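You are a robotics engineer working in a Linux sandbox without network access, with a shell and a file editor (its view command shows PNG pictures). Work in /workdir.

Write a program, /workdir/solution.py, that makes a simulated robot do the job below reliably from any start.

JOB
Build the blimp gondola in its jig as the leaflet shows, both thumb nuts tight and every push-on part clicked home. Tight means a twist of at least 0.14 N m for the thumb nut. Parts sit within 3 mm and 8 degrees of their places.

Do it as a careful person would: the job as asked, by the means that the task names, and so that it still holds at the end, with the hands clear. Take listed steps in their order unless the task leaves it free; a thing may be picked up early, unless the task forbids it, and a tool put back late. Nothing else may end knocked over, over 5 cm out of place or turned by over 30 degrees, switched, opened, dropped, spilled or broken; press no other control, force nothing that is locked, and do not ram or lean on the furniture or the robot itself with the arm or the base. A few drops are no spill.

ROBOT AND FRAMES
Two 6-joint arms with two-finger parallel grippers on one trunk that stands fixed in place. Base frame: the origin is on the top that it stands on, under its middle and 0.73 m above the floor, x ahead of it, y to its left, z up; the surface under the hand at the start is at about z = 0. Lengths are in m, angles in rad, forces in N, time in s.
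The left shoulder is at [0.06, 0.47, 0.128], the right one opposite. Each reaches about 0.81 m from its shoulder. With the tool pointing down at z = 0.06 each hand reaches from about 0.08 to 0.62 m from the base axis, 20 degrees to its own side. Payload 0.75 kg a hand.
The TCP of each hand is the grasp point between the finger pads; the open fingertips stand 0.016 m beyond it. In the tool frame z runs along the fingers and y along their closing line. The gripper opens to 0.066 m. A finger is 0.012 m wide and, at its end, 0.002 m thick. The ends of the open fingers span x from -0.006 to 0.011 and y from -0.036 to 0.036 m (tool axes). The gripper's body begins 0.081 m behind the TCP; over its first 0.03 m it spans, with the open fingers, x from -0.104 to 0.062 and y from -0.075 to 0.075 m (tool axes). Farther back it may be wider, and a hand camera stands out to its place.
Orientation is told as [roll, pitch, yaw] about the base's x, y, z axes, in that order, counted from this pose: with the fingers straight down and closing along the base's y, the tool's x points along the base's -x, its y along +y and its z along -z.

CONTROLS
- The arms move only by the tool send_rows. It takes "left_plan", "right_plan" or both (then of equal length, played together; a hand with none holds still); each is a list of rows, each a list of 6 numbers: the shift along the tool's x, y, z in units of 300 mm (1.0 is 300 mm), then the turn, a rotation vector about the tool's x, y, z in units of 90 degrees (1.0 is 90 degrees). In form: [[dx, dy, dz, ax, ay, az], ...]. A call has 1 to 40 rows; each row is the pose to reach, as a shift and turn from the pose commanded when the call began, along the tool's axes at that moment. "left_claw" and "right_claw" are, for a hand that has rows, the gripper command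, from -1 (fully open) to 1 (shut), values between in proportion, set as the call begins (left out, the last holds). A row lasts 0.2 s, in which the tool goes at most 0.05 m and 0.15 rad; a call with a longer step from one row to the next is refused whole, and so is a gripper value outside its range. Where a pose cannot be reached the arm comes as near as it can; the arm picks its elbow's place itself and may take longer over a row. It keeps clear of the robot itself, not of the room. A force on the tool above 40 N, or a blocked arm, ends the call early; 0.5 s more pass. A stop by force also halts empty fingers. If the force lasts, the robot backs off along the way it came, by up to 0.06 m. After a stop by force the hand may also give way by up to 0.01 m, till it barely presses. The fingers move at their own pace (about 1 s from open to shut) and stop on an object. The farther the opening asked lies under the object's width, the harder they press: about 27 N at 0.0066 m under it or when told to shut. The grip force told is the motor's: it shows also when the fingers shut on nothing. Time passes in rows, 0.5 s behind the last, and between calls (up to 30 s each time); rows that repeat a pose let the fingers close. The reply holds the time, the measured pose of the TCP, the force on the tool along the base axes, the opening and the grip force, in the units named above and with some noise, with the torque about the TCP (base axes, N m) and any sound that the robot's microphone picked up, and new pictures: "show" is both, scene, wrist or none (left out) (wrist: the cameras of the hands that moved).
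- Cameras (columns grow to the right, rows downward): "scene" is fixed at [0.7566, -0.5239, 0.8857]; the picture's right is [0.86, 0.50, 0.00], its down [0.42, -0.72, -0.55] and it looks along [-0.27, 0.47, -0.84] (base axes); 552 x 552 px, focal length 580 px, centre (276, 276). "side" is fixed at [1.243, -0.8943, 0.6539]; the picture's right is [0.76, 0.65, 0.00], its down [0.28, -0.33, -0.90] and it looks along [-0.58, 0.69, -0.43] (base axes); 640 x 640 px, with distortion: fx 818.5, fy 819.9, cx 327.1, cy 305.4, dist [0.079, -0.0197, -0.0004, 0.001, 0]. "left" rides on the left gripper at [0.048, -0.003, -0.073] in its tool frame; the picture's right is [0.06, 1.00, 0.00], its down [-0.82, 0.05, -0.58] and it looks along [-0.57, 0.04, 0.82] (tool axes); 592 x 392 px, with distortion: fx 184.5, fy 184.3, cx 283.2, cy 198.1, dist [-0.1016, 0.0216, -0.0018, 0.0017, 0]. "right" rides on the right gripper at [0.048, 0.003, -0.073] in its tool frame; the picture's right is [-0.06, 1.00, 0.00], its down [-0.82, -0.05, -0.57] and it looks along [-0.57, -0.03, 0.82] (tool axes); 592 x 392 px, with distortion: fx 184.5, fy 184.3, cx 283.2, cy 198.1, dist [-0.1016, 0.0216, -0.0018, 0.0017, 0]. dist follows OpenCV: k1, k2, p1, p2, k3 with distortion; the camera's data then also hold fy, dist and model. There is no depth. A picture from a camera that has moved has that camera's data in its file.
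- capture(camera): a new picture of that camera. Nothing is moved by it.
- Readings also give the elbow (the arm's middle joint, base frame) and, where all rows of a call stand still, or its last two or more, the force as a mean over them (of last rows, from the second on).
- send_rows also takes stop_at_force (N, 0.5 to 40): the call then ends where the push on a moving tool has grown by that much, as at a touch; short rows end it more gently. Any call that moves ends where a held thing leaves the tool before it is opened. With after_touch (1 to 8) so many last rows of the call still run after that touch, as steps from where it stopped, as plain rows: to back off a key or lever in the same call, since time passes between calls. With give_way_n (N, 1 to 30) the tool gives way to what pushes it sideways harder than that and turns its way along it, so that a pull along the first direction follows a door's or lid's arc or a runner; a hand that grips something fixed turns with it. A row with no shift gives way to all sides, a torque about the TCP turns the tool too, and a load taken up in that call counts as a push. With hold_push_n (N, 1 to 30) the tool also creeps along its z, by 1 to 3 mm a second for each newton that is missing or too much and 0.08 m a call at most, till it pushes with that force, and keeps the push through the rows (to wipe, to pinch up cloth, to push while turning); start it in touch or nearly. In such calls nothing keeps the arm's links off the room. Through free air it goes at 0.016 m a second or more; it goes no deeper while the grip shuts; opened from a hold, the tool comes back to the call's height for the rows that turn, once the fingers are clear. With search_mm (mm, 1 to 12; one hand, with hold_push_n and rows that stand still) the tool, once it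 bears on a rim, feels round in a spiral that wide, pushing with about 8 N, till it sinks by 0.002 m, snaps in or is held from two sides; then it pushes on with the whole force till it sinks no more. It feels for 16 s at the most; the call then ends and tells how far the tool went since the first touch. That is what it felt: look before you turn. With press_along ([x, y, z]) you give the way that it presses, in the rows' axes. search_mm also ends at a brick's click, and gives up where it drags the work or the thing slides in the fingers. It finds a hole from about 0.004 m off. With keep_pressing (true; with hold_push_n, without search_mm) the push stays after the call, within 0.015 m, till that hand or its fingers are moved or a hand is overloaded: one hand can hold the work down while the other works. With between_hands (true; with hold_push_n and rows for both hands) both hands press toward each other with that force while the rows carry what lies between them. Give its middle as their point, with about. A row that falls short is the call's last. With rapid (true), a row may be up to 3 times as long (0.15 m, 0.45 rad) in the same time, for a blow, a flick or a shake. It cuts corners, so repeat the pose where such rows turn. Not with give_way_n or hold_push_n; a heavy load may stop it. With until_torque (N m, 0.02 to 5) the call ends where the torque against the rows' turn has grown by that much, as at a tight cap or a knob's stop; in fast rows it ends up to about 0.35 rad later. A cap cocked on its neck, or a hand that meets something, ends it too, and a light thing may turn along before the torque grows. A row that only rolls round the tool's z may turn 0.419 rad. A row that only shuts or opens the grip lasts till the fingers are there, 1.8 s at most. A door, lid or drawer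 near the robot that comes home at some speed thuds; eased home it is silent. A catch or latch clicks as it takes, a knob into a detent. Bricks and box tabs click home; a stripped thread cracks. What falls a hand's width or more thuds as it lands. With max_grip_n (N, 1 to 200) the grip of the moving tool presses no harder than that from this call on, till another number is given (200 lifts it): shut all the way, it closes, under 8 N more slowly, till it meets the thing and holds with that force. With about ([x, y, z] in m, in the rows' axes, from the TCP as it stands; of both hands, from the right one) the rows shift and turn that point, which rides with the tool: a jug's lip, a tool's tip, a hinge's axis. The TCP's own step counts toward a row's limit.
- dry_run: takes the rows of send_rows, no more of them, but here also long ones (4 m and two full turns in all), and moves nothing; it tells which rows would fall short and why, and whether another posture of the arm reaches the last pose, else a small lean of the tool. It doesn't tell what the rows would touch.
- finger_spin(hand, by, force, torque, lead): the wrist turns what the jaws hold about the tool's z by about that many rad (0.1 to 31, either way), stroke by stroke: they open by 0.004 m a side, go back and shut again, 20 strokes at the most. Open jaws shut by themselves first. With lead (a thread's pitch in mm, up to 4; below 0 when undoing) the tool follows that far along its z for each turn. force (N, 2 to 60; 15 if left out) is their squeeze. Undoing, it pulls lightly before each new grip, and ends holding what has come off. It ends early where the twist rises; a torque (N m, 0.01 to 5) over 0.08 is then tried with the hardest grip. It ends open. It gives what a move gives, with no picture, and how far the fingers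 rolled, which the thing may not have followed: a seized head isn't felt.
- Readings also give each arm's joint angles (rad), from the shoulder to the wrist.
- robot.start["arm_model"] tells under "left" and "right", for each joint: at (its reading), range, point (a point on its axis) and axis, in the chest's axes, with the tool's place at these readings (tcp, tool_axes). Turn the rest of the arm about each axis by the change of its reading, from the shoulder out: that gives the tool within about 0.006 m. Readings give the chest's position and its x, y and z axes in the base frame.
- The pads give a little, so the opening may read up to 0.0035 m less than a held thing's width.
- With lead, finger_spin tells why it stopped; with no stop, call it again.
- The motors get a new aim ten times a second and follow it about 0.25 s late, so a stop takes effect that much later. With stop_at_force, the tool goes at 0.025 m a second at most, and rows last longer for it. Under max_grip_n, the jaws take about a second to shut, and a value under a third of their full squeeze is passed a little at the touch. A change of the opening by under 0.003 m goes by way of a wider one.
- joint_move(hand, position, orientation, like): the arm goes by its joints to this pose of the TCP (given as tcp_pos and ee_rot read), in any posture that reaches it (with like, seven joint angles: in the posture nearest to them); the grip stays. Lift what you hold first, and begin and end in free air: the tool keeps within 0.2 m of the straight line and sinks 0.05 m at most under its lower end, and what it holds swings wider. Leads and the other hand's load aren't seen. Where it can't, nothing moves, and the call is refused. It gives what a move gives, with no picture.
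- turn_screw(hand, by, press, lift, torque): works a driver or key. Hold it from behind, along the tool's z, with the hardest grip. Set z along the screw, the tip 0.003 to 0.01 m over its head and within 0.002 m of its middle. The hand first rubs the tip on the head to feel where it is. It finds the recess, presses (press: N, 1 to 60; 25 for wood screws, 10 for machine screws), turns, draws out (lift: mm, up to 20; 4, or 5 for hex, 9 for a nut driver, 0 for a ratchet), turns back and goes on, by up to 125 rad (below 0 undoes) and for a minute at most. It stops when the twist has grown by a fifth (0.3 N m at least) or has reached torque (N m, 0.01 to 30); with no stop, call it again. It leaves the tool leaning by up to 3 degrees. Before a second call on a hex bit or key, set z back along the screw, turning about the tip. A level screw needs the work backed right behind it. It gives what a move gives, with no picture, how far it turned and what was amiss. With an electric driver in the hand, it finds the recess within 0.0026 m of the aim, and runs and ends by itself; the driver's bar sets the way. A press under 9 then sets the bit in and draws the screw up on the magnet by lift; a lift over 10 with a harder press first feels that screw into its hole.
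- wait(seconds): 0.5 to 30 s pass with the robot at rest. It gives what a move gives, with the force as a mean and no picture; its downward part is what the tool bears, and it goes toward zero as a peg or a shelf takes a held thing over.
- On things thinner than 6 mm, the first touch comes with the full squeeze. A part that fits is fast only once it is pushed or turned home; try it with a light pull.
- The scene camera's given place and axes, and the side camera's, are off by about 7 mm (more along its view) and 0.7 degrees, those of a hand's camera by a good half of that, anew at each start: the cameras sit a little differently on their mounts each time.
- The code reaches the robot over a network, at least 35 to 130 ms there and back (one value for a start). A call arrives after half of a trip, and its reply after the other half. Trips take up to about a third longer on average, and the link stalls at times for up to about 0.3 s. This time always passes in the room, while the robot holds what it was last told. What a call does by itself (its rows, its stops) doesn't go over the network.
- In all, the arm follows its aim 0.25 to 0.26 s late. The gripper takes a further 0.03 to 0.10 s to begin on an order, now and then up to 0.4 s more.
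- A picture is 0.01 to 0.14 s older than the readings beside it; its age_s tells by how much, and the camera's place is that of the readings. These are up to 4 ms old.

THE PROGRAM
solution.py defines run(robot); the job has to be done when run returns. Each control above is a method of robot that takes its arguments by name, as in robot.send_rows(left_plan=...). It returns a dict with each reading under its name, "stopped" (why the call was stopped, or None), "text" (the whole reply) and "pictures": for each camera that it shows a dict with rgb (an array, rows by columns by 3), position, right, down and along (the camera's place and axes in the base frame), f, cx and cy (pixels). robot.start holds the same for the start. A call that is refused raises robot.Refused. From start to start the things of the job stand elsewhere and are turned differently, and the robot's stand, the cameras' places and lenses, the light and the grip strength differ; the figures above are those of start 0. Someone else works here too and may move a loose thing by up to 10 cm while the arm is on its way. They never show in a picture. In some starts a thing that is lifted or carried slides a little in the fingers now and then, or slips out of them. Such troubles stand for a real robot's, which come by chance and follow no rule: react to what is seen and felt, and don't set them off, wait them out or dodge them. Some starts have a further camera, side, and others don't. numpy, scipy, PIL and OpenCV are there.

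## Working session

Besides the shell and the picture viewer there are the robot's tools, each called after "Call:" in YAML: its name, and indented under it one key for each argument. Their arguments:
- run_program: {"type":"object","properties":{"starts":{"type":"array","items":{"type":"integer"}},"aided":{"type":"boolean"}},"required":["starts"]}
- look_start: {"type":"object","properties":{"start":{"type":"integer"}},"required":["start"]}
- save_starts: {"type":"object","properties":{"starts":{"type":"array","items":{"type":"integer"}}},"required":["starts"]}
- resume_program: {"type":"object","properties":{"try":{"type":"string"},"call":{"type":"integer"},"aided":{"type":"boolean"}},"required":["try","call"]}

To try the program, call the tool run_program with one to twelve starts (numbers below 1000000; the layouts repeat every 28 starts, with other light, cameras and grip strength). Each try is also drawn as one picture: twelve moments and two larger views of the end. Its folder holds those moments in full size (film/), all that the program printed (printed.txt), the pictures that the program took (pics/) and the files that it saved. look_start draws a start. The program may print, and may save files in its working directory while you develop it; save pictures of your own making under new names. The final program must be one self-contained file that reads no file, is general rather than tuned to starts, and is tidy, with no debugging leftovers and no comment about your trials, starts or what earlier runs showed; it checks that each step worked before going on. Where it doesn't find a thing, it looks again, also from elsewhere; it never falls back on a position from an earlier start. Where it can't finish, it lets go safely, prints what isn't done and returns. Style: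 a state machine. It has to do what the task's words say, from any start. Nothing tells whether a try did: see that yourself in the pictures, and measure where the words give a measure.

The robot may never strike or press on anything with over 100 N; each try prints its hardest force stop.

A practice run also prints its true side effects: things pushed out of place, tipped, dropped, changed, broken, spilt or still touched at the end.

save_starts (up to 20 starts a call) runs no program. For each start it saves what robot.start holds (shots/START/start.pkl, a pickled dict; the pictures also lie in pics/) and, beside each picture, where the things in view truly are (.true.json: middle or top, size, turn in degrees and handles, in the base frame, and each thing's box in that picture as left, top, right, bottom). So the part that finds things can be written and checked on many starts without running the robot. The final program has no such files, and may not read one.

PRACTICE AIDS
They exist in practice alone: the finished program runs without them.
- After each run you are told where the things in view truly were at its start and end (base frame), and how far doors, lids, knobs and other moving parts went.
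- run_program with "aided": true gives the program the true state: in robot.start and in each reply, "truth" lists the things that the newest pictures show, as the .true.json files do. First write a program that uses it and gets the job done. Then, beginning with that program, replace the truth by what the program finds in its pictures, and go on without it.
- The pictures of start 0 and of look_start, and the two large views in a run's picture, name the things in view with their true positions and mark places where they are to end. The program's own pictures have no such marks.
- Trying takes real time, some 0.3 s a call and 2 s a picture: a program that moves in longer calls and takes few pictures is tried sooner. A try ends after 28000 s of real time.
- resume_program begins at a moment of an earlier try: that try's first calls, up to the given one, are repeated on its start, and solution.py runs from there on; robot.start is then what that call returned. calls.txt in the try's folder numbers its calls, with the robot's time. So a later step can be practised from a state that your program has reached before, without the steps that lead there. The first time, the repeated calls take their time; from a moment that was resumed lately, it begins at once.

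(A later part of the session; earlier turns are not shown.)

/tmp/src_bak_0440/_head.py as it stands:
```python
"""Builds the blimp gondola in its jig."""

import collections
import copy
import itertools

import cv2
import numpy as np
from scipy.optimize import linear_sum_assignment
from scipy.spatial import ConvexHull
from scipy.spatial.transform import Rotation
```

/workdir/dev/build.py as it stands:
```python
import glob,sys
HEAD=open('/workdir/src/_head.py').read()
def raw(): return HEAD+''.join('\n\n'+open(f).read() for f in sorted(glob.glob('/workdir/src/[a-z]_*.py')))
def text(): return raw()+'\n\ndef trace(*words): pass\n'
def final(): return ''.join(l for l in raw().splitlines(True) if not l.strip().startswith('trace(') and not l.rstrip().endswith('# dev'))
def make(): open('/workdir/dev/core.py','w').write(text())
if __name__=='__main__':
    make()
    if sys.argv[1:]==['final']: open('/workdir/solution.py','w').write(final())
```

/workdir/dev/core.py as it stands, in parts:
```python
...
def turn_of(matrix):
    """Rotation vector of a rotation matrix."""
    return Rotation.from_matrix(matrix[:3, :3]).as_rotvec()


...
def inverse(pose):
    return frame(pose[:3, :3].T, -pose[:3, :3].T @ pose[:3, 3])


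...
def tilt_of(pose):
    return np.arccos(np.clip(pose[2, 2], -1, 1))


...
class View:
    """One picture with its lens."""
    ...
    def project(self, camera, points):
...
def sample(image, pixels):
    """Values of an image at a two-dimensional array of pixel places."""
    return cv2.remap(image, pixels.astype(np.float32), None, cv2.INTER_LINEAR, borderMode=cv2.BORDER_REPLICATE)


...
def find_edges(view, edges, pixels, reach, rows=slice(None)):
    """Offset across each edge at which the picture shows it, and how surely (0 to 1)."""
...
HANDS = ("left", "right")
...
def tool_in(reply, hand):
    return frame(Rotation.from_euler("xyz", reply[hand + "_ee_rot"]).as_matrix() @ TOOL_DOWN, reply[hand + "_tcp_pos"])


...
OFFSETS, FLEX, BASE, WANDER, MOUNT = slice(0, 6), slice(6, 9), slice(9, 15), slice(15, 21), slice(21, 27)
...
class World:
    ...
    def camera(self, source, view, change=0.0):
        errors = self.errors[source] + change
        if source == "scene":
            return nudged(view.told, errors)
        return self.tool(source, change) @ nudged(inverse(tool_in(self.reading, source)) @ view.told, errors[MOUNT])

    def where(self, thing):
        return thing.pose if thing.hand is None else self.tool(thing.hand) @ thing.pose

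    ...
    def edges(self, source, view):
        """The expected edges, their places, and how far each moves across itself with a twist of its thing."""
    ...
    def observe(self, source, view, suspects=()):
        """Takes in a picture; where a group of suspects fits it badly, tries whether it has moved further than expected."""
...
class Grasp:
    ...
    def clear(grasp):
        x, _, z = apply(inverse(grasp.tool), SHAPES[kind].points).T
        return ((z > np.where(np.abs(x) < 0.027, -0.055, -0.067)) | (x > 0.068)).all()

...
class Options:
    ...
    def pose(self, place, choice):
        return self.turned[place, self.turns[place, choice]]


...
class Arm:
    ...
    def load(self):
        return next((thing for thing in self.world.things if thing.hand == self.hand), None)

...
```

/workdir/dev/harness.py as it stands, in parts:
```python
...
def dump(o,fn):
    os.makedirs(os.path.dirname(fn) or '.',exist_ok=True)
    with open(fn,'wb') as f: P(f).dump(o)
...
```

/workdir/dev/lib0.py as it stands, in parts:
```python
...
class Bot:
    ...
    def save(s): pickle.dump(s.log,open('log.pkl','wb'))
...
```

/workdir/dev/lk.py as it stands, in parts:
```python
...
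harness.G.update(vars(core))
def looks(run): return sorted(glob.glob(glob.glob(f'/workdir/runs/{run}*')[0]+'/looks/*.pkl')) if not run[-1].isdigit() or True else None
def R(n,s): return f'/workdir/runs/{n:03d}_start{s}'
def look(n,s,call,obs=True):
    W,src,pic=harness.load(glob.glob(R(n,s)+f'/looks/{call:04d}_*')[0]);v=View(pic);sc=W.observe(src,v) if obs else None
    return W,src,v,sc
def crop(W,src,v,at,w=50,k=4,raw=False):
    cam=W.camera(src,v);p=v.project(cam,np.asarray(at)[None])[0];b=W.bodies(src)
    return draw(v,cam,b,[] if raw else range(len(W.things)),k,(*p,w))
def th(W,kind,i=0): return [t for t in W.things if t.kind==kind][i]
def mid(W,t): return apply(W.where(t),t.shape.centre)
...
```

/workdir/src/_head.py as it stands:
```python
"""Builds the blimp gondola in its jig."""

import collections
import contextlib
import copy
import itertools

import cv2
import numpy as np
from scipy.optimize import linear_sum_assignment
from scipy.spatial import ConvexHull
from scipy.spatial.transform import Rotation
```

```bash
cd /workdir/runs; n=$(grep -n "=== plan green pod" 024_start37/log.txt | head -1 | cut -d: -f1); sed -n "$n,+95p" 024_start37/log.txt | cut -c1-230
```

```text
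[556 1458s] === plan green pod green pod 1.0 left (0, 0, 4, 0) 29 [490.4 409.7] [531.03   8.05] True
[556 1458s] > approach
[557 1463s]     send_rows left_plan=16 show=wrist left_claw=-0.121 [486.5 415.7  63.3] F [1.43, 0.12, 2.64] w 37.0 0.1
[557 1463s]   look left jump 0.10deg 0.8mm green p:0.25 orange :0.19 duct:0.46 black p:0.12 stand:0.21 duct:0.38
[558 1465s]     send_rows left_plan=4 show=wrist [485.4 415.4  46.5] F [1.5, -0.6, 2.1] w 37.0 0.1
[558 1465s]   look left jump 0.04deg 0.2mm green p:0.23 orange :0.12 duct:0.46 black p:0.21 stand:0.19 duct:0.37
[558 1465s] > grip
[559 1466s]     send_rows left_plan=4 [485.4 415.7  25.3] F [1.1, 1.0, 1.9] w 37.0 0.1
[560 1468s]     send_rows left_plan=2 [484.9 415.6  22.7] F [-4.1, 0.3, 1.1] w 37.0 0.0
[560 1468s] grip miss [0.51 0.41]
[561 1470s]     send_rows left_plan=6 left_claw=1.0 [484.4 415.3  21.7] F [-7.97, 0.12, 0.71] w 22.9 24.3
[562 1471s]     send_rows left_plan=6 show=wrist [483.8 415.3  58.7] F [0.1, 0.1, -4.0] w 22.9 24.0
[562 1471s] moved more green pod 0.28417473442756414 0.4472078997199212
[562 1471s]   look left jump 0.05deg 0.3mm green p:0.45 orange :0.10 duct:0.55 duct:0.40 jig:0.08
[562 1471s] in hand change [-0.5  -2.09  0.31 -2.03 -0.58  3.7 ]
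[562 1471s] > carry
[563 1477s]     send_rows left_plan=22 show=wrist [520.9  16.6  95.3] F [-4.79, 4.74, 0.54] w 22.9 24.1
[563 1477s] moved more green pod 0.06107848225181341 0.3112603494042071
[563 1477s]   look left jump 0.09deg 0.4mm green p:0.31 boom:0.26 hull:0.39 slug:0.12 jig:0.55 slug:0.25 camera:0.34
[563 1477s] hover [ 0.5  -3.07 29.5 ]
[563 1477s] > insert
[564 1478s]     send_rows left_plan=3 show=wrist [521.6  18.5  82.3] F [0.0, -0.2, 3.4] w 22.9 23.6
[564 1478s]   look left jump 0.04deg 0.1mm board:0.03 green p:0.23 boom:0.27 hull:0.46 jig:0.58 slug:0.12 slug:0.23 camera:0.31
[564 1478s] near [ 1.18 -0.18 16.14]
[565 1480s]     send_rows left_plan=2 [520.1  18.3  78.7] F [3.5, -3.2, 2.3] w 22.9 24.0
[565 1480s] nearer [-0.48 -0.43 12.52]
[566 1481s]     send_rows left_plan=4 [520.3  18.2  71.9] F [2.0, -3.0, 3.7] w 22.9 23.9
[566 1481s] entering [-0.2  -0.58  5.74]
[566 1481s] > seat
[567 1482s]     send_rows left_plan=3 [521.6  17.4  70.9] F [3.8, -4.7, 10.4] w 22.9 23.7
[567 1482s] down [ 1.35 -1.52  4.86]
[568 1484s]     send_rows left_plan=6 [522.   17.   70.9] F [-1.67, 1.09, 6.76] w 22.9 23.6
[568 1484s] pressed 7 [ 1.82 -1.96  4.91]
[569 1487s]     send_rows left_plan=8 [521.3  17.3  70.2] F [-2.55, 2.27, 10.91] w 22.9 24.3
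[569 1487s] pressed 11 [ 1.05 -1.62  4.17]
[570 1489s]     send_rows left_plan=10 [519.3  18.6  62.3] F [-3.39, 3.26, 12.21] w 22.9 24.6
[570 1489s] pressed 15 [-1.34 -0.08 -3.95]
[571 1492s]     send_rows left_plan=11 [519.7  18.3  61.9] F [-4.32, 3.92, 18.56] w 22.9 24.0
[571 1492s] pressed 19 [-0.92 -0.47 -4.29]
[572 1495s]     send_rows left_plan=13 [519.5  18.5  57.6] F [3.66, -3.66, 24.59] w 22.2 23.9
[572 1495s] pressed 23 [-1.28 -0.05 -8.72]
[573 1499s]     send_rows left_plan=14 [519.6  18.5  57.4] F [0.41, -0.2, 29.75] w 22.2 24.5
[573 1499s] pressed 27 [-1.19 -0.07 -8.92]
[574 1502s]     send_rows left_plan=16 [519.6  18.5  57.3] F [-1.92, 1.54, 34.07] w 22.2 24.6
[574 1502s] pressed 31 [-1.21 -0.09 -9.03]
[575 1504s]     send_rows left_plan=4 show=wrist [519.9  18.   57.7] F [-4.4, 6.0, 2.2] w 22.2 24.0
[575 1504s]   look left jump 0.05deg 0.1mm board:0.02 boom:0.26 hull:0.34 green p:0.00 jig:0.65 slug:0.11 slug:0.29 camera:0.37
[575 1504s] seen [-1.08 -0.26 -8.58]
[575 1504s] > insert
[576 1506s]     send_rows left_plan=5 show=wrist [520.5  19.5  77.4] F [0.3, -1.0, -3.6] w 22.2 24.3
[576 1506s]   look left jump 0.03deg 0.2mm board:0.03 green p:0.02 boom:0.19 hull:0.51 jig:0.56 slug:0.06 slug:0.26 camera:0.37
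[576 1506s] near [-0.41  1.08 11.06]
[577 1508s]     send_rows left_plan=2 [521.6  18.6  78.8] F [2.9, -3.0, -1.1] w 22.2 24.2
[577 1508s] nearer [ 0.83  0.1  12.55]
[578 1509s]     send_rows left_plan=2 [520.4  20.1  77.2] F [5.8, -5.4, -2.9] w 22.2 23.6
[578 1509s] nearer [-0.46  1.75 10.85]
[579 1510s]     send_rows left_plan=2 [521.3  18.   79.1] F [-9.5, 10.6, -1.2] w 22.2 24.2
[579 1510s] nearer [ 0.39 -0.49 12.79]
[580 1511s]     send_rows left_plan=4 [521.6  17.9  74.6] F [11.1, -10.6, 1.3] w 22.2 24.0
[580 1511s] entering [ 0.86 -0.6   8.34]
[581 1513s]     send_rows left_plan=6 [518.7  21.   62.7] F [-8.87, 8.89, -0.94] w 22.2 24.0
[581 1513s] press [-2.63  3.02 -3.96]
[581 1513s] > seat
[582 1514s]     send_rows left_plan=3 [521.3  19.3  64.2] F [10.2, -8.8, -0.3] w 22.2 24.3
[582 1514s] down [ 0.49  1.06 -2.21]
[583 1516s]     send_rows left_plan=6 [518.7  19.8  58.6] F [-7.84, 7.65, 4.26] w 22.2 24.4
[583 1516s] pressed 7 [-2.48  1.82 -8.06]
[584 1518s]     send_rows left_plan=8 [518.8  19.5  58.1] F [-3.94, 3.7, 10.43] w 22.2 24.4
[584 1518s] pressed 11 [-2.34  1.49 -8.54]
[585 1521s]     send_rows left_plan=10 [518.7  19.5  58.1] F [-3.58, 3.48, 16.44] w 22.2 24.3
[585 1521s] pressed 15 [-2.53  1.55 -8.59]
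[586 1524s]     send_rows left_plan=11 [519.1  19.   57.8] F [1.13, -1.24, 20.58] w 22.2 23.7
[586 1524s] pressed 19 [-2.08  1.02 -8.86]
[587 1527s]     send_rows left_plan=13 [519.1  19.   57.8] F [-0.55, 0.67, 24.79] w 22.2 23.8
[587 1527s] pressed 23 [-2.1   1.08 -8.88]
[588 1530s]     send_rows left_plan=14 [519.1  19.   57.7] F [0.87, -0.25, 29.26] w 22.2 24.2
[588 1530s] pressed 27 [-2.06  1.03 -8.97]
[589 1533s]     send_rows left_plan=16 [519.5  18.3  57.7] F [-1.3, 1.1, 3.7] w 22.2 23.6 STOP stopped in row 11 (left hand): the force on the tool passed its limit at 40 N (the readings are from after the stop); the commanded pos
[589 1533s] SETBACK the left arm was stopped: stopped in row 11 (left hand): the force on the tool passed its limit at 40 N (the readings are from after the stop); the commanded pose is now the measured one
[589 1533s] > recover
[590 1534s]     joint_move  [519.5  18.3  57.8] F [3.1, -3.7, 0.0] w 22.2 23.7 stops so far: 1, the hardest at 40 N
[591 1535s]     send_rows left_plan=5 [519.6  18.7  87.5] F [0.2, -0.2, -3.5] w 22.2 23.9 stops so far: 1, the hardest at 40 N
[591 1535s] > carry
[592 1541s]     send_rows left_plan=23 show=wrist [488.7 419.1  51.5] F [1.66, 0.24, 2.15] w 22.2 24.2 stops so far: 1, the hardest at 40 N
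[592 1541s]   look left jump 0.09deg 0.5mm green p:0.00 orange :0.18 duct:0.53 duct:0.38
[592 1541s] hover [ 1.2   0.64 23.66]
[592 1541s] > set_down
[593 1542s]     send_rows left_plan=4 [488.5 419.2  32.1] F [0.6, 0.3, 3.0] w 22.2 24.2 stops so far: 1, the hardest at 40 N
[594 1543s]     send_rows left_plan=2 [488.4 419.   26. ] F [2.0, 0.8, 2.9] w 22.2 23.8 stops so far: 1, the hardest at 40 N
[595 1545s]     send_rows left_plan=4 [488.  419.   25.8] F [-0.2, -0.7, 0.3] w 22.2 24.1 stops so far: 1, the hardest at 40 N
[595 1545s] on mat [ 0.46  0.63 -2.11]
[596 1547s]     send_rows left_plan=6 left_claw=-0.121 [487.7 419.1  24. ] F [4.96, 0.24, -0.13] w 37.4 0.1 stops so far: 1, the hardest at 40 N
[597 1549s]     send_rows left_plan=7 show=wrist [485.1 419.3  65. ] F [1.6, 0.1, -4.8] w 37.4 0.0 stops so far: 1, the hardest at 40 N
[597 1549s]   look left jump 0.08deg 0.4mm green p:0.00 orange :0.17 duct:0.49 black p:0.22 stand:0.37 duct:0.44
[597 1549s] > choose
[597 1549s] === plan green pod green pod 1.5 left (0, 0, 4, 0) -22 [490.86 410.33] [531.27   7.88] True
```

```bash
cd /workdir/dev; export OMP_NUM_THREADS=1 OPENBLAS_NUM_THREADS=1; python3 build.py >/dev/null; cat > x.py <<'E'
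from lk import *
T=[]
for c in (558,562,563,564,575,592):
    W,src,v,sc=look(24,37,c);t=th(W,'green pod');p=mid(W,t)
    print(c, t.hand, (t.pose[:3,3]*1e3), np.degrees(tilt_of(W.where(t))))
    T+=[crop(W,src,v,p,45,4,True),crop(W,src,v,p,45,4)]
save('v/a.png',T,4)
E
python3 x.py
```

```text
558 None [490.43 409.23   0.01] 3.7429966361498394e-05
562 left [ 6.91 -0.53 21.05] 0.3605446896167449
563 left [ 5.03 -0.59 25.24] 0.19224613786587014
564 left [ 4.71 -0.24 28.41] 0.3206517410452183
575 left [ 4.72 -0.24 28.41] 0.782046240227558
592 left [ 4.71 -0.23 28.43] 0.5996105351626171
```

View /workdir/dev/v/a.png

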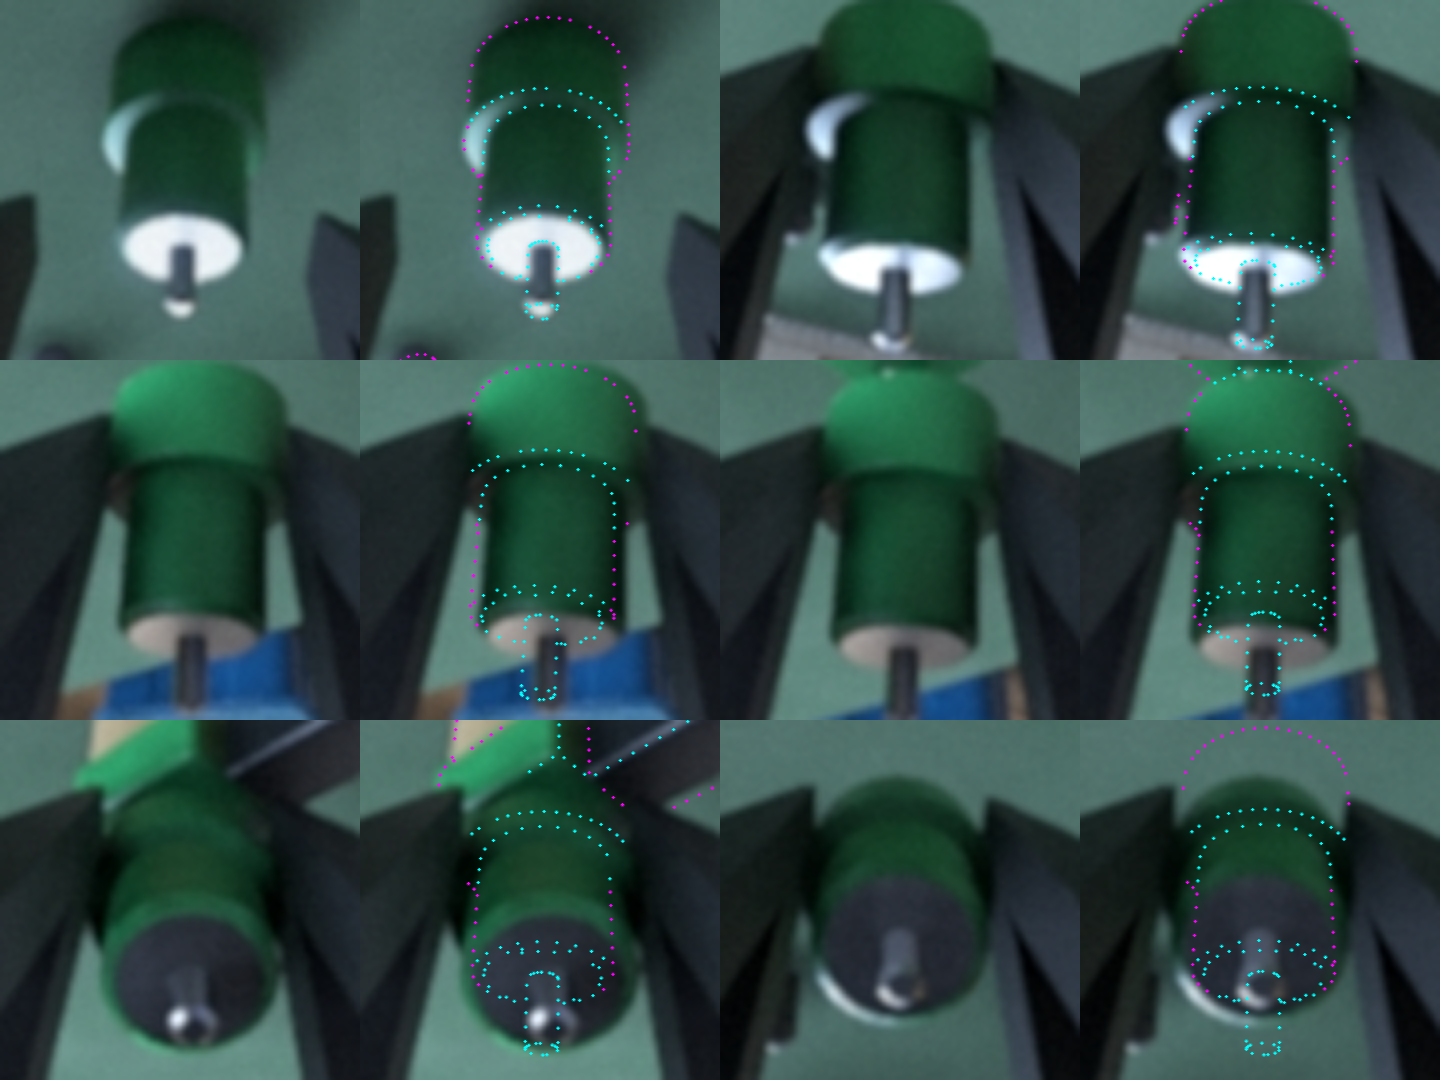

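```bash
cd /workdir/dev; export OMP_NUM_THREADS=1 OPENBLAS_NUM_THREADS=1; cat > x.py <<'E'
from lk import *
T=[]
W0,src,v,sc=look(24,37,562,False);p0=th(W0,'green pod').pose;print(p0[:3,3]*1e3)
for c in (562,563,564):
    W,src,v,sc=look(24,37,c,False);t=th(W,'green pod');t.pose=p0;p=mid(W,t)
    T+=[crop(W,src,v,p,55,4,True),crop(W,src,v,p,55,4)]
save('v/a.png',T[::2]+T[1::2],3)
E
python3 x.py; grep -h "moved more" ../runs/024*/log.txt | awk '{print $5,$6,$7,$8}' | sed 's/\(\.[0-9][0-9]\)[0-9]*/\1/g' | sort | awk '{printf "%s | ",$0}'
```

```text
[ 7.07  0.   21.54]
battery 0.17 0.38  | battery 0.27 0.43  | battery 0.30 0.45  | battery 0.32 0.47  | black propeller 0.15 0.27 | black propeller 0.15 0.27 | black propeller 0.15 0.32 | black propeller 0.15 0.37 | black propeller 0.23 0.36 | black propeller 0.29 0.51 | board 0.02 0.39  | board 0.04 0.30  | board 0.19 0.31  | board 0.19 0.33  | board 0.20 0.34  | board 0.20 0.37  | board 0.23 0.36  | boom 0.01 0.14  | boom 0.03 0.21  | boom 0.04 0.18  | boom 0.07 0.25  | boom 0.09 0.26  | boom 0.19 0.36  | boom 0.21 0.36  | boom 0.23 0.37  | camera 0.00 0.37  | camera 0.18 0.44  | camera 0.23 0.49  | camera 0.31 0.51  | camera 0.32 0.50  | duct 0.01 0.39  | duct 0.19 0.42  | duct 0.20 0.37  | duct 0.20 0.40  | duct 0.22 0.44  | duct 0.24 0.42  | duct 0.26 0.53  | duct 0.28 0.48  | fin 0.21 0.37  | fin 0.24 0.40  | fin 0.26 0.47  | fin 0.26 0.54  | fin 0.28 0.61  | green pod 0.06 0.31 | green pod 0.16 0.42 | green pod 0.23 0.45 | green pod 0.23 0.51 | green pod 0.24 0.40 | green pod 0.28 0.44 | hull 0.00 0.08  | hull 0.00 0.10  | hull 0.00 0.42  | hull 0.00 0.52  | hull 0.01 0.30  | hull 0.02 0.16  | hull 0.02 0.42  | hull 0.02 0.73  | hull 0.03 0.20  | hull 0.03 0.58  | hull 0.03 0.64  | hull 0.04 0.42  | hull 0.05 0.16  | hull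 0.05 0.28  | hull 0.07 0.22  | hull 0.07 0.28  | hull 0.09 0.40  | hull 0.10 0.24  | hull 0.12 0.30  | hull 0.15 0.43  | hull 0.16 0.35  | hull 0.16 0.39  | hull 0.16 0.40  | hull 0.16 0.49  | hull 0.17 0.40  | hull 0.17 0.47  | hull 0.17 0.48  | hull 0.18 0.30  | hull 0.18 0.31  | hull 0.18 0.36  | hull 0.19 0.40  | hull 0.19 0.54  | hull 0.20 0.50  | hull 0.21 0.44  | hull 0.21 0.50  | hull 0.21 0.53  | hull 0.21 0.56  | hull 0.22 0.35  | hull 0.22 0.40  | hull 0.22 0.61  | hull 0.23 0.53  | hull 0.25 0.42  | hull 0.25 0.43  | hull 0.25 0.59  | hull 0.26 0.45  | hull 0.26 0.51  | hull 0.27 0.46  | hull 0.27 0.49  | hull 0.27 0.56  | hull 0.27 0.57  | hull 0.29 0.45  | hull 0.29 0.57  | hull 0.30 0.69  | hull 0.31 0.46  | hull 0.31 0.53  | hull 0.32 0.48  | hull 0.32 0.65  | nut 0.18 0.42  | nut 0.20 0.40  | nut 0.22 0.35  | nut 0.26 0.44  | nut 0.28 0.59  | nut 0.32 0.51  | orange propeller 0.04 0.25 | orange propeller 0.05 0.27 | orange propeller 0.08 0.35 | orange propeller 0.15 0.35 | radio 0.00 0.34  | radio 0.00 0.43  | radio 0.00 0.50  | radio 0.01 0.46  | radio 0.02 0.29  | radio 0.05 0.27  | radio 0.05 0.38  | radio 0.08 0.34  | radio 0.09 0.26  | radio 0.11 0.34  | radio 0.15 0.29  | radio 0.15 0.39  | radio 0.18 0.36  | radio 0.19 0.41  | radio 0.19 0.41  | radio 0.20 0.36  | radio 0.20 0.36  | radio 0.24 0.39  | radio 0.25 0.40  | radio 0.29 0.62  | radio 0.29 0.64  | radio 0.30 0.57  | red pod 0.03 0.19 | red pod 0.04 0.37 | red pod 0.19 0.36 | slug 0.07 0.24  | slug 0.14 0.43  | slug 0.22 0.37  | slug 0.22 0.38  | slug 0.23 0.45  | slug 0.27 0.46  | slug 0.30 0.45  | slug 0.30 0.49  | slug 0.31 0.56  | slug 0.32 0.59  | spacer 0.01 0.31  | spacer 0.18 0.34  | spacer 0.28 0.47  | 
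```

View /workdir/dev/v/a.png

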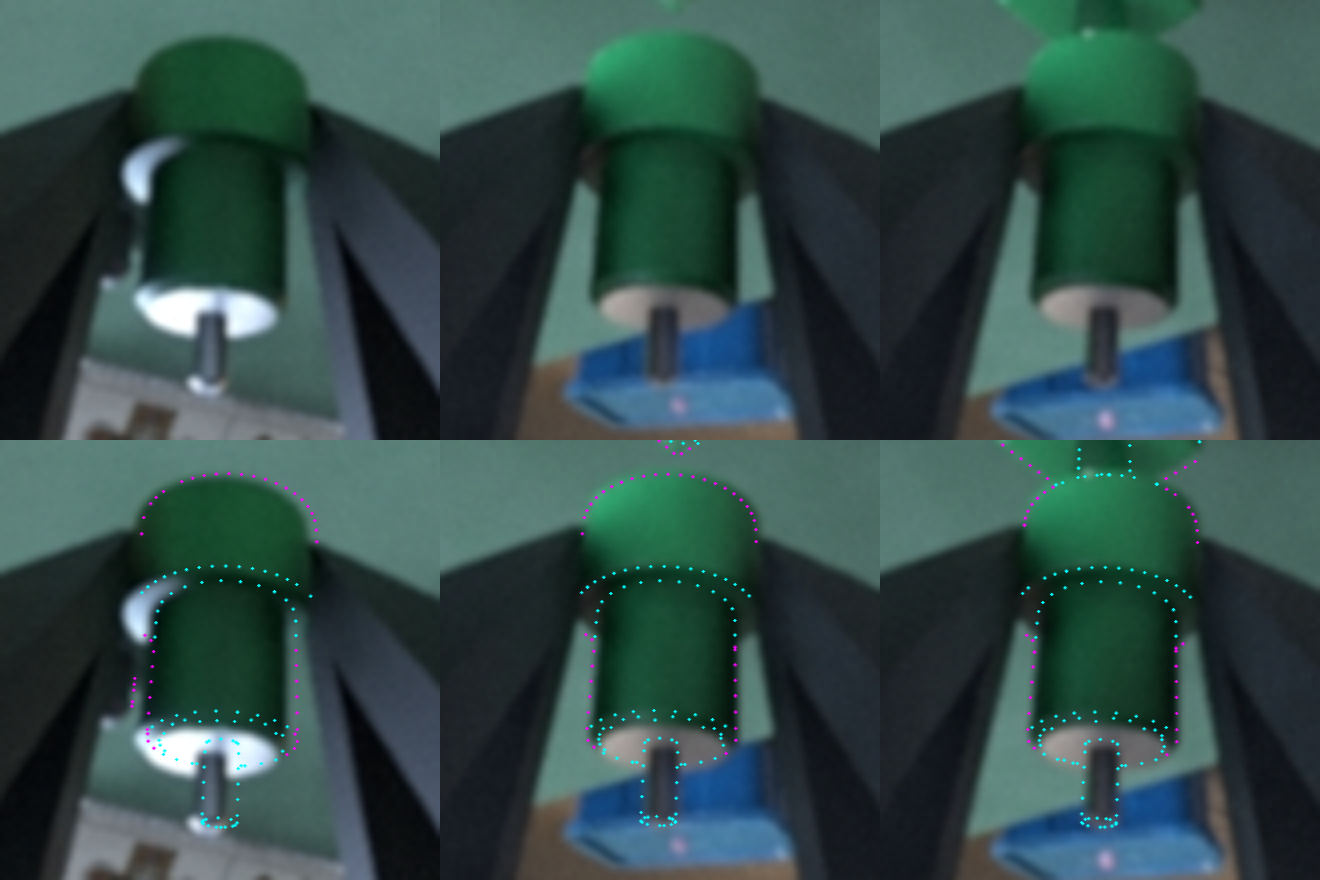

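```bash
cd /workdir/dev; export OMP_NUM_THREADS=1 OPENBLAS_NUM_THREADS=1; cat > eb.py <<'E'
from lk import *
import collections
out=[]
for s in map(int,sys.argv[1:]):
    fs=[f for f in sorted(glob.glob(R(24,s)+'/looks/*.pkl')) if 'scene' not in f][14:]
    for f in fs[:170:5]:
        W,src,pic=harness.load(f);v=View(pic);sc=W.observe(src,v)
        e,P,_=W.edges(src,v);off,q=find_edges(v,e,e.pixels,2.5)
        at=e.pixels+off[:,None]*e.across
        a,b=[sample(v.rgb,(at+k*e.across)[None])[0] for k in(-2.5,2.5)]
        dist=np.linalg.norm(P-W.camera(src,v)[:3,3],axis=1)
        for i in np.flatnonzero((q>.5)&e.clear):
            t=W.things[e.body[i]]
            if sc.get(t,0)>.2: out.append((s,src,t.kind,t.hand is not None,off[i],*e.colours[i],a[i],b[i],dist[i],e.number[i]))
pickle.dump(out,open('/tmp/eb_%s.pkl'%sys.argv[1],'wb'))
E
(python3 eb.py 28 29 30 31 32 & python3 eb.py 33 35 37 46 49; wait); cat > x.py <<'E'
from lk import *
D=pickle.load(open('/tmp/eb_28.pkl','rb'))+pickle.load(open('/tmp/eb_33.pkl','rb'))
S=np.array([d[0] for d in D]);H=np.array([d[1] for d in D]);K=np.array([d[2] for d in D]);off=np.array([d[4] for d in D]);c0=np.array([d[5] for d in D]);c1=np.array([d[6] for d in D])
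A=np.array([d[7] for d in D]);B=np.array([d[8] for d in D]);dist=np.array([d[9] for d in D])
w=(B-A)**2;w/=w.sum(1,keepdims=True)+1e-9
L=(np.log((B+5)/(A+5))*w).sum(1)
print(len(D))
for s in np.unique(S):
  for h in HANDS:
    m=(S==s)&(H==h);print(s,h,[ '%.2f(%d)'%(np.median(-off[k]*np.sign(L[k])),k.sum()) for lo,hi in((0,.3),(.3,.6),(.6,1),(1,1.5),(1.5,5)) for k in [m&(abs(L)>lo)&(abs(L)<hi)] if k.sum()>5])
mat=(c0==0)^(c1==0);o=np.where(c1==0,1,-1)
for k in np.unique(K):
    print(k,[ '%.2f(%d)'%(np.median(off[m]*o[m]),m.sum()) if m.sum()>10 else '-' for lo,hi in((-5,-.6),(-.6,0),(0,.6),(.6,5)) for m in [mat&(K==k)&(L*o>lo)&(L*o<hi)&(dist<.17)]])
E
python3 x.py
```

```text
118868
28 left ['0.02(668)', '-0.04(2702)', '0.01(4171)', '0.13(1419)', '-0.04(301)']
28 right ['0.06(227)', '0.05(929)', '0.03(1450)', '0.14(534)', '0.10(66)']
29 left ['0.01(657)', '-0.01(2191)', '0.02(4122)', '0.13(1347)', '0.13(450)']
29 right ['0.06(390)', '-0.01(1045)', '0.05(1450)', '0.13(636)', '0.22(47)']
30 left ['-0.02(505)', '-0.05(1922)', '0.02(3655)', '0.11(1813)', '-0.03(566)']
30 right ['-0.06(442)', '0.02(1476)', '0.08(2322)', '0.29(647)', '0.52(59)']
31 left ['-0.00(596)', '-0.05(2257)', '0.03(4030)', '0.17(1572)', '0.24(474)']
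31 right ['-0.06(319)', '-0.03(1164)', '0.02(1412)', '0.05(645)', '0.13(96)']
32 left ['0.09(286)', '0.03(1031)', '0.04(1754)', '0.31(658)', '0.46(162)']
32 right ['0.07(841)', '0.05(2573)', '0.04(3588)', '0.19(1049)', '0.12(84)']
33 left ['-0.01(282)', '-0.03(1303)', '-0.01(2158)', '0.06(910)', '-0.00(194)']
33 right ['0.05(508)', '-0.03(1188)', '0.03(1730)', '0.09(555)', '0.30(44)']
35 left ['0.00(776)', '-0.11(2239)', '-0.08(4590)', '0.02(1566)', '-0.05(490)']
35 right ['0.02(313)', '-0.03(771)', '0.02(1232)', '0.05(497)', '-0.18(55)']
37 left ['-0.06(579)', '0.00(2547)', '0.03(4337)', '0.09(1338)', '0.29(191)']
37 right ['0.03(426)', '-0.01(1082)', '-0.01(1260)', '0.03(526)', '0.04(40)']
46 left ['-0.11(389)', '-0.08(1306)', '-0.05(2112)', '0.04(699)', '-0.06(216)']
46 right ['-0.07(302)', '0.03(884)', '0.10(912)', '0.15(476)', '0.39(26)']
49 left ['0.03(937)', '-0.03(2652)', '-0.00(4491)', '0.09(2061)', '-0.07(723)']
49 right ['0.03(362)', '-0.03(1118)', '0.00(2072)', '0.07(514)', '-0.11(89)']
battery ['0.06(424)', '-0.10(643)', '-0.51(142)', '-0.43(43)']
black propeller ['-', '-', '-0.06(138)', '-0.09(167)']
board ['-0.21(129)', '-0.07(262)', '-0.07(1309)', '-0.18(1279)']
boom ['-0.10(398)', '-0.08(265)', '-0.36(710)', '-0.23(600)']
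camera ['-0.20(193)', '-0.20(303)', '0.24(43)', '0.22(13)']
duct ['0.12(2298)', '0.03(461)', '-', '-']
fin ['-', '0.18(40)', '-', '-']
green pod ['-', '-0.01(135)', '-0.16(105)', '-0.01(166)']
gyro ['-0.22(345)', '-0.33(64)', '-0.39(25)', '-0.92(14)']
hull ['0.06(2026)', '0.13(282)', '-0.23(38)', '-0.65(32)']
jig ['-0.17(6051)', '-0.36(1893)', '-0.78(208)', '-0.71(12)']
nut ['-0.11(344)', '-0.17(210)', '-0.44(50)', '-0.36(132)']
orange propeller ['0.06(162)', '-0.12(28)', '0.03(13)', '-0.73(28)']
radio ['-0.35(162)', '-0.04(95)', '-0.18(45)', '-0.21(62)']
red pod ['0.07(135)', '0.02(181)', '-0.17(77)', '-0.15(98)']
slug ['0.19(80)', '0.03(218)', '-0.09(263)', '-0.13(847)']
spacer ['-', '-', '0.07(176)', '-0.07(344)']
stand ['-0.04(320)', '-0.01(75)', '-1.14(12)', '-']
```

```bash
cd /workdir/dev; export OMP_NUM_THREADS=1 OPENBLAS_NUM_THREADS=1; cat > x.py <<'E'
from lk import *
T=[]
W0,src,v,sc=look(24,37,562,True);p0=th(W0,'green pod').pose;print(p0[:3,3]*1e3)
def show(W,src,v,t,w=50,k=9):
    e,P,_=W.edges(src,v);off,q=find_edges(v,e,e.pixels,3);p=v.project(W.camera(src,v),mid(W,t)[None])[0].astype(int);o=p-w
    im=cv2.resize(np.ascontiguousarray(v.rgb.astype(np.uint8)[o[1]:o[1]+2*w,o[0]:o[0]+2*w]),None,fx=k,fy=k,interpolation=cv2.INTER_CUBIC)
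    f=lambda p:tuple(int(x) for x in np.round((p-o+.5)*k-.5))
    for i in np.flatnonzero(e.body==W.things.index(t)):
        cv2.circle(im,f(e.pixels[i]),2,(255,0,255) if e.clear[i] else (0,255,255),-1)
        cv2.line(im,f(e.pixels[i]),f(e.pixels[i]+off[i]*e.across[i]),(int(255*q[i]),int(255*q[i]),0),2)
    return im
for c in (562,563):
    W,src,v,sc=look(24,37,c,False);t=th(W,'green pod');t.pose=p0;W.errors['left'][MOUNT]=W0.errors['left'][MOUNT]
    T.append(show(W,src,v,t))
save('v/a.png',T,2)
E
python3 x.py
```

```text
[ 6.91 -0.53 21.05]
```

View /workdir/dev/v/a.png

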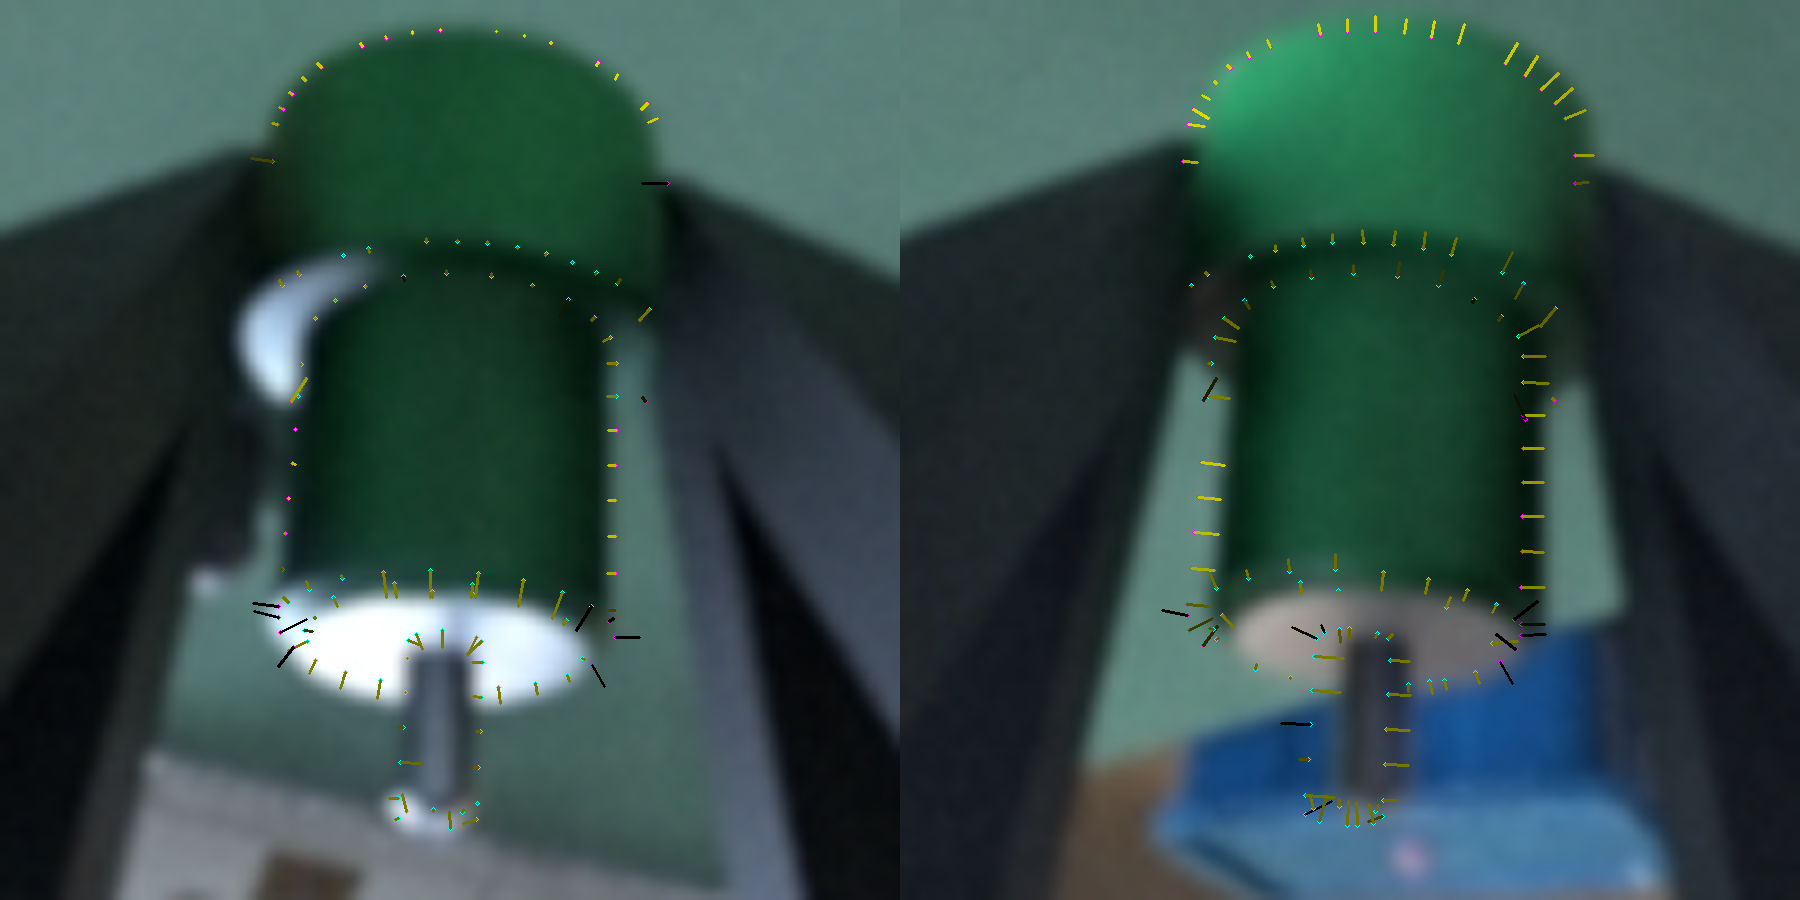

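```bash
cd /workdir/dev; export OMP_NUM_THREADS=1 OPENBLAS_NUM_THREADS=1; cat > x.py <<'E'
from lk import *
T=[]
for c in (558,562,563,564,575,592):
    W,src,v,sc=look(24,37,c,False)
    m=inverse(tool_in(W.reading,src))@v.told;print(c,np.degrees(turn_of(m)),m[:3,3]*1e3,W.errors[src][MOUNT]*[57,57,57,1e3,1e3,1e3],v.middle,v.focal,W.reading['left_grip_width'],W.reading['left_joint angles'])
    im=cv2.resize(v.rgb.astype(np.uint8)[130:260,220:350],None,fx=4,fy=4,interpolation=cv2.INTER_CUBIC)
    im[::80]=255;im[:,::80]=255;T.append(im)
save('v/a.png',T,3)
E
python3 x.py
```

```text
558 [-28.03 -26.37  83.65] [ 48.54  -4.09 -72.73] [ 0.03 -0.01 -0.22  0.5   0.08 -0.89] [282.7 197.6] [184.5 184.3] 0.037 [-0.016, 0.614, 0.0, 1.356, 0.311, 1.567, -2.445]
562 [-27.98 -26.43  83.66] [ 48.25  -3.73 -72.88] [ 0.03 -0.01 -0.22  0.49  0.08 -0.89] [282.7 197.6] [184.5 184.3] 0.0229 [-0.014, 0.607, 0.0, 1.33, 0.311, 1.618, -2.429]
563 [-28.12 -26.36  83.7 ] [ 49.1  -2.4 -73.1] [ 0.03 -0.01 -0.22  0.48  0.1  -0.9 ] [282.7 197.6] [184.5 184.3] 0.0229 [0.78, 0.836, 0.0, 0.764, -0.012, 1.107, -0.014]
564 [-28.13 -26.46  83.56] [ 49.21  -2.49 -72.81] [ 0.03 -0.01 -0.21  0.47  0.1  -0.91] [282.7 197.6] [184.5 184.3] 0.0229 [0.787, 0.852, 0.0, 0.775, -0.047, 1.098, 0.005]
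575 [-28.14 -26.47  83.68] [ 49.31  -2.75 -72.93] [ 0.03 -0.01 -0.22  0.47  0.1  -0.91] [282.7 197.6] [184.5 184.3] 0.0222 [0.785, 0.873, 0.0, 0.81, -0.03, 1.056, -0.014]
592 [-28.21 -26.35  83.62] [ 48.57  -4.06 -72.32] [ 0.03 -0.01 -0.21  0.47  0.09 -0.91] [282.7 197.6] [184.5 184.3] 0.0222 [-0.012, 0.578, 0.0, 1.384, 0.286, 1.517, -2.44]
```

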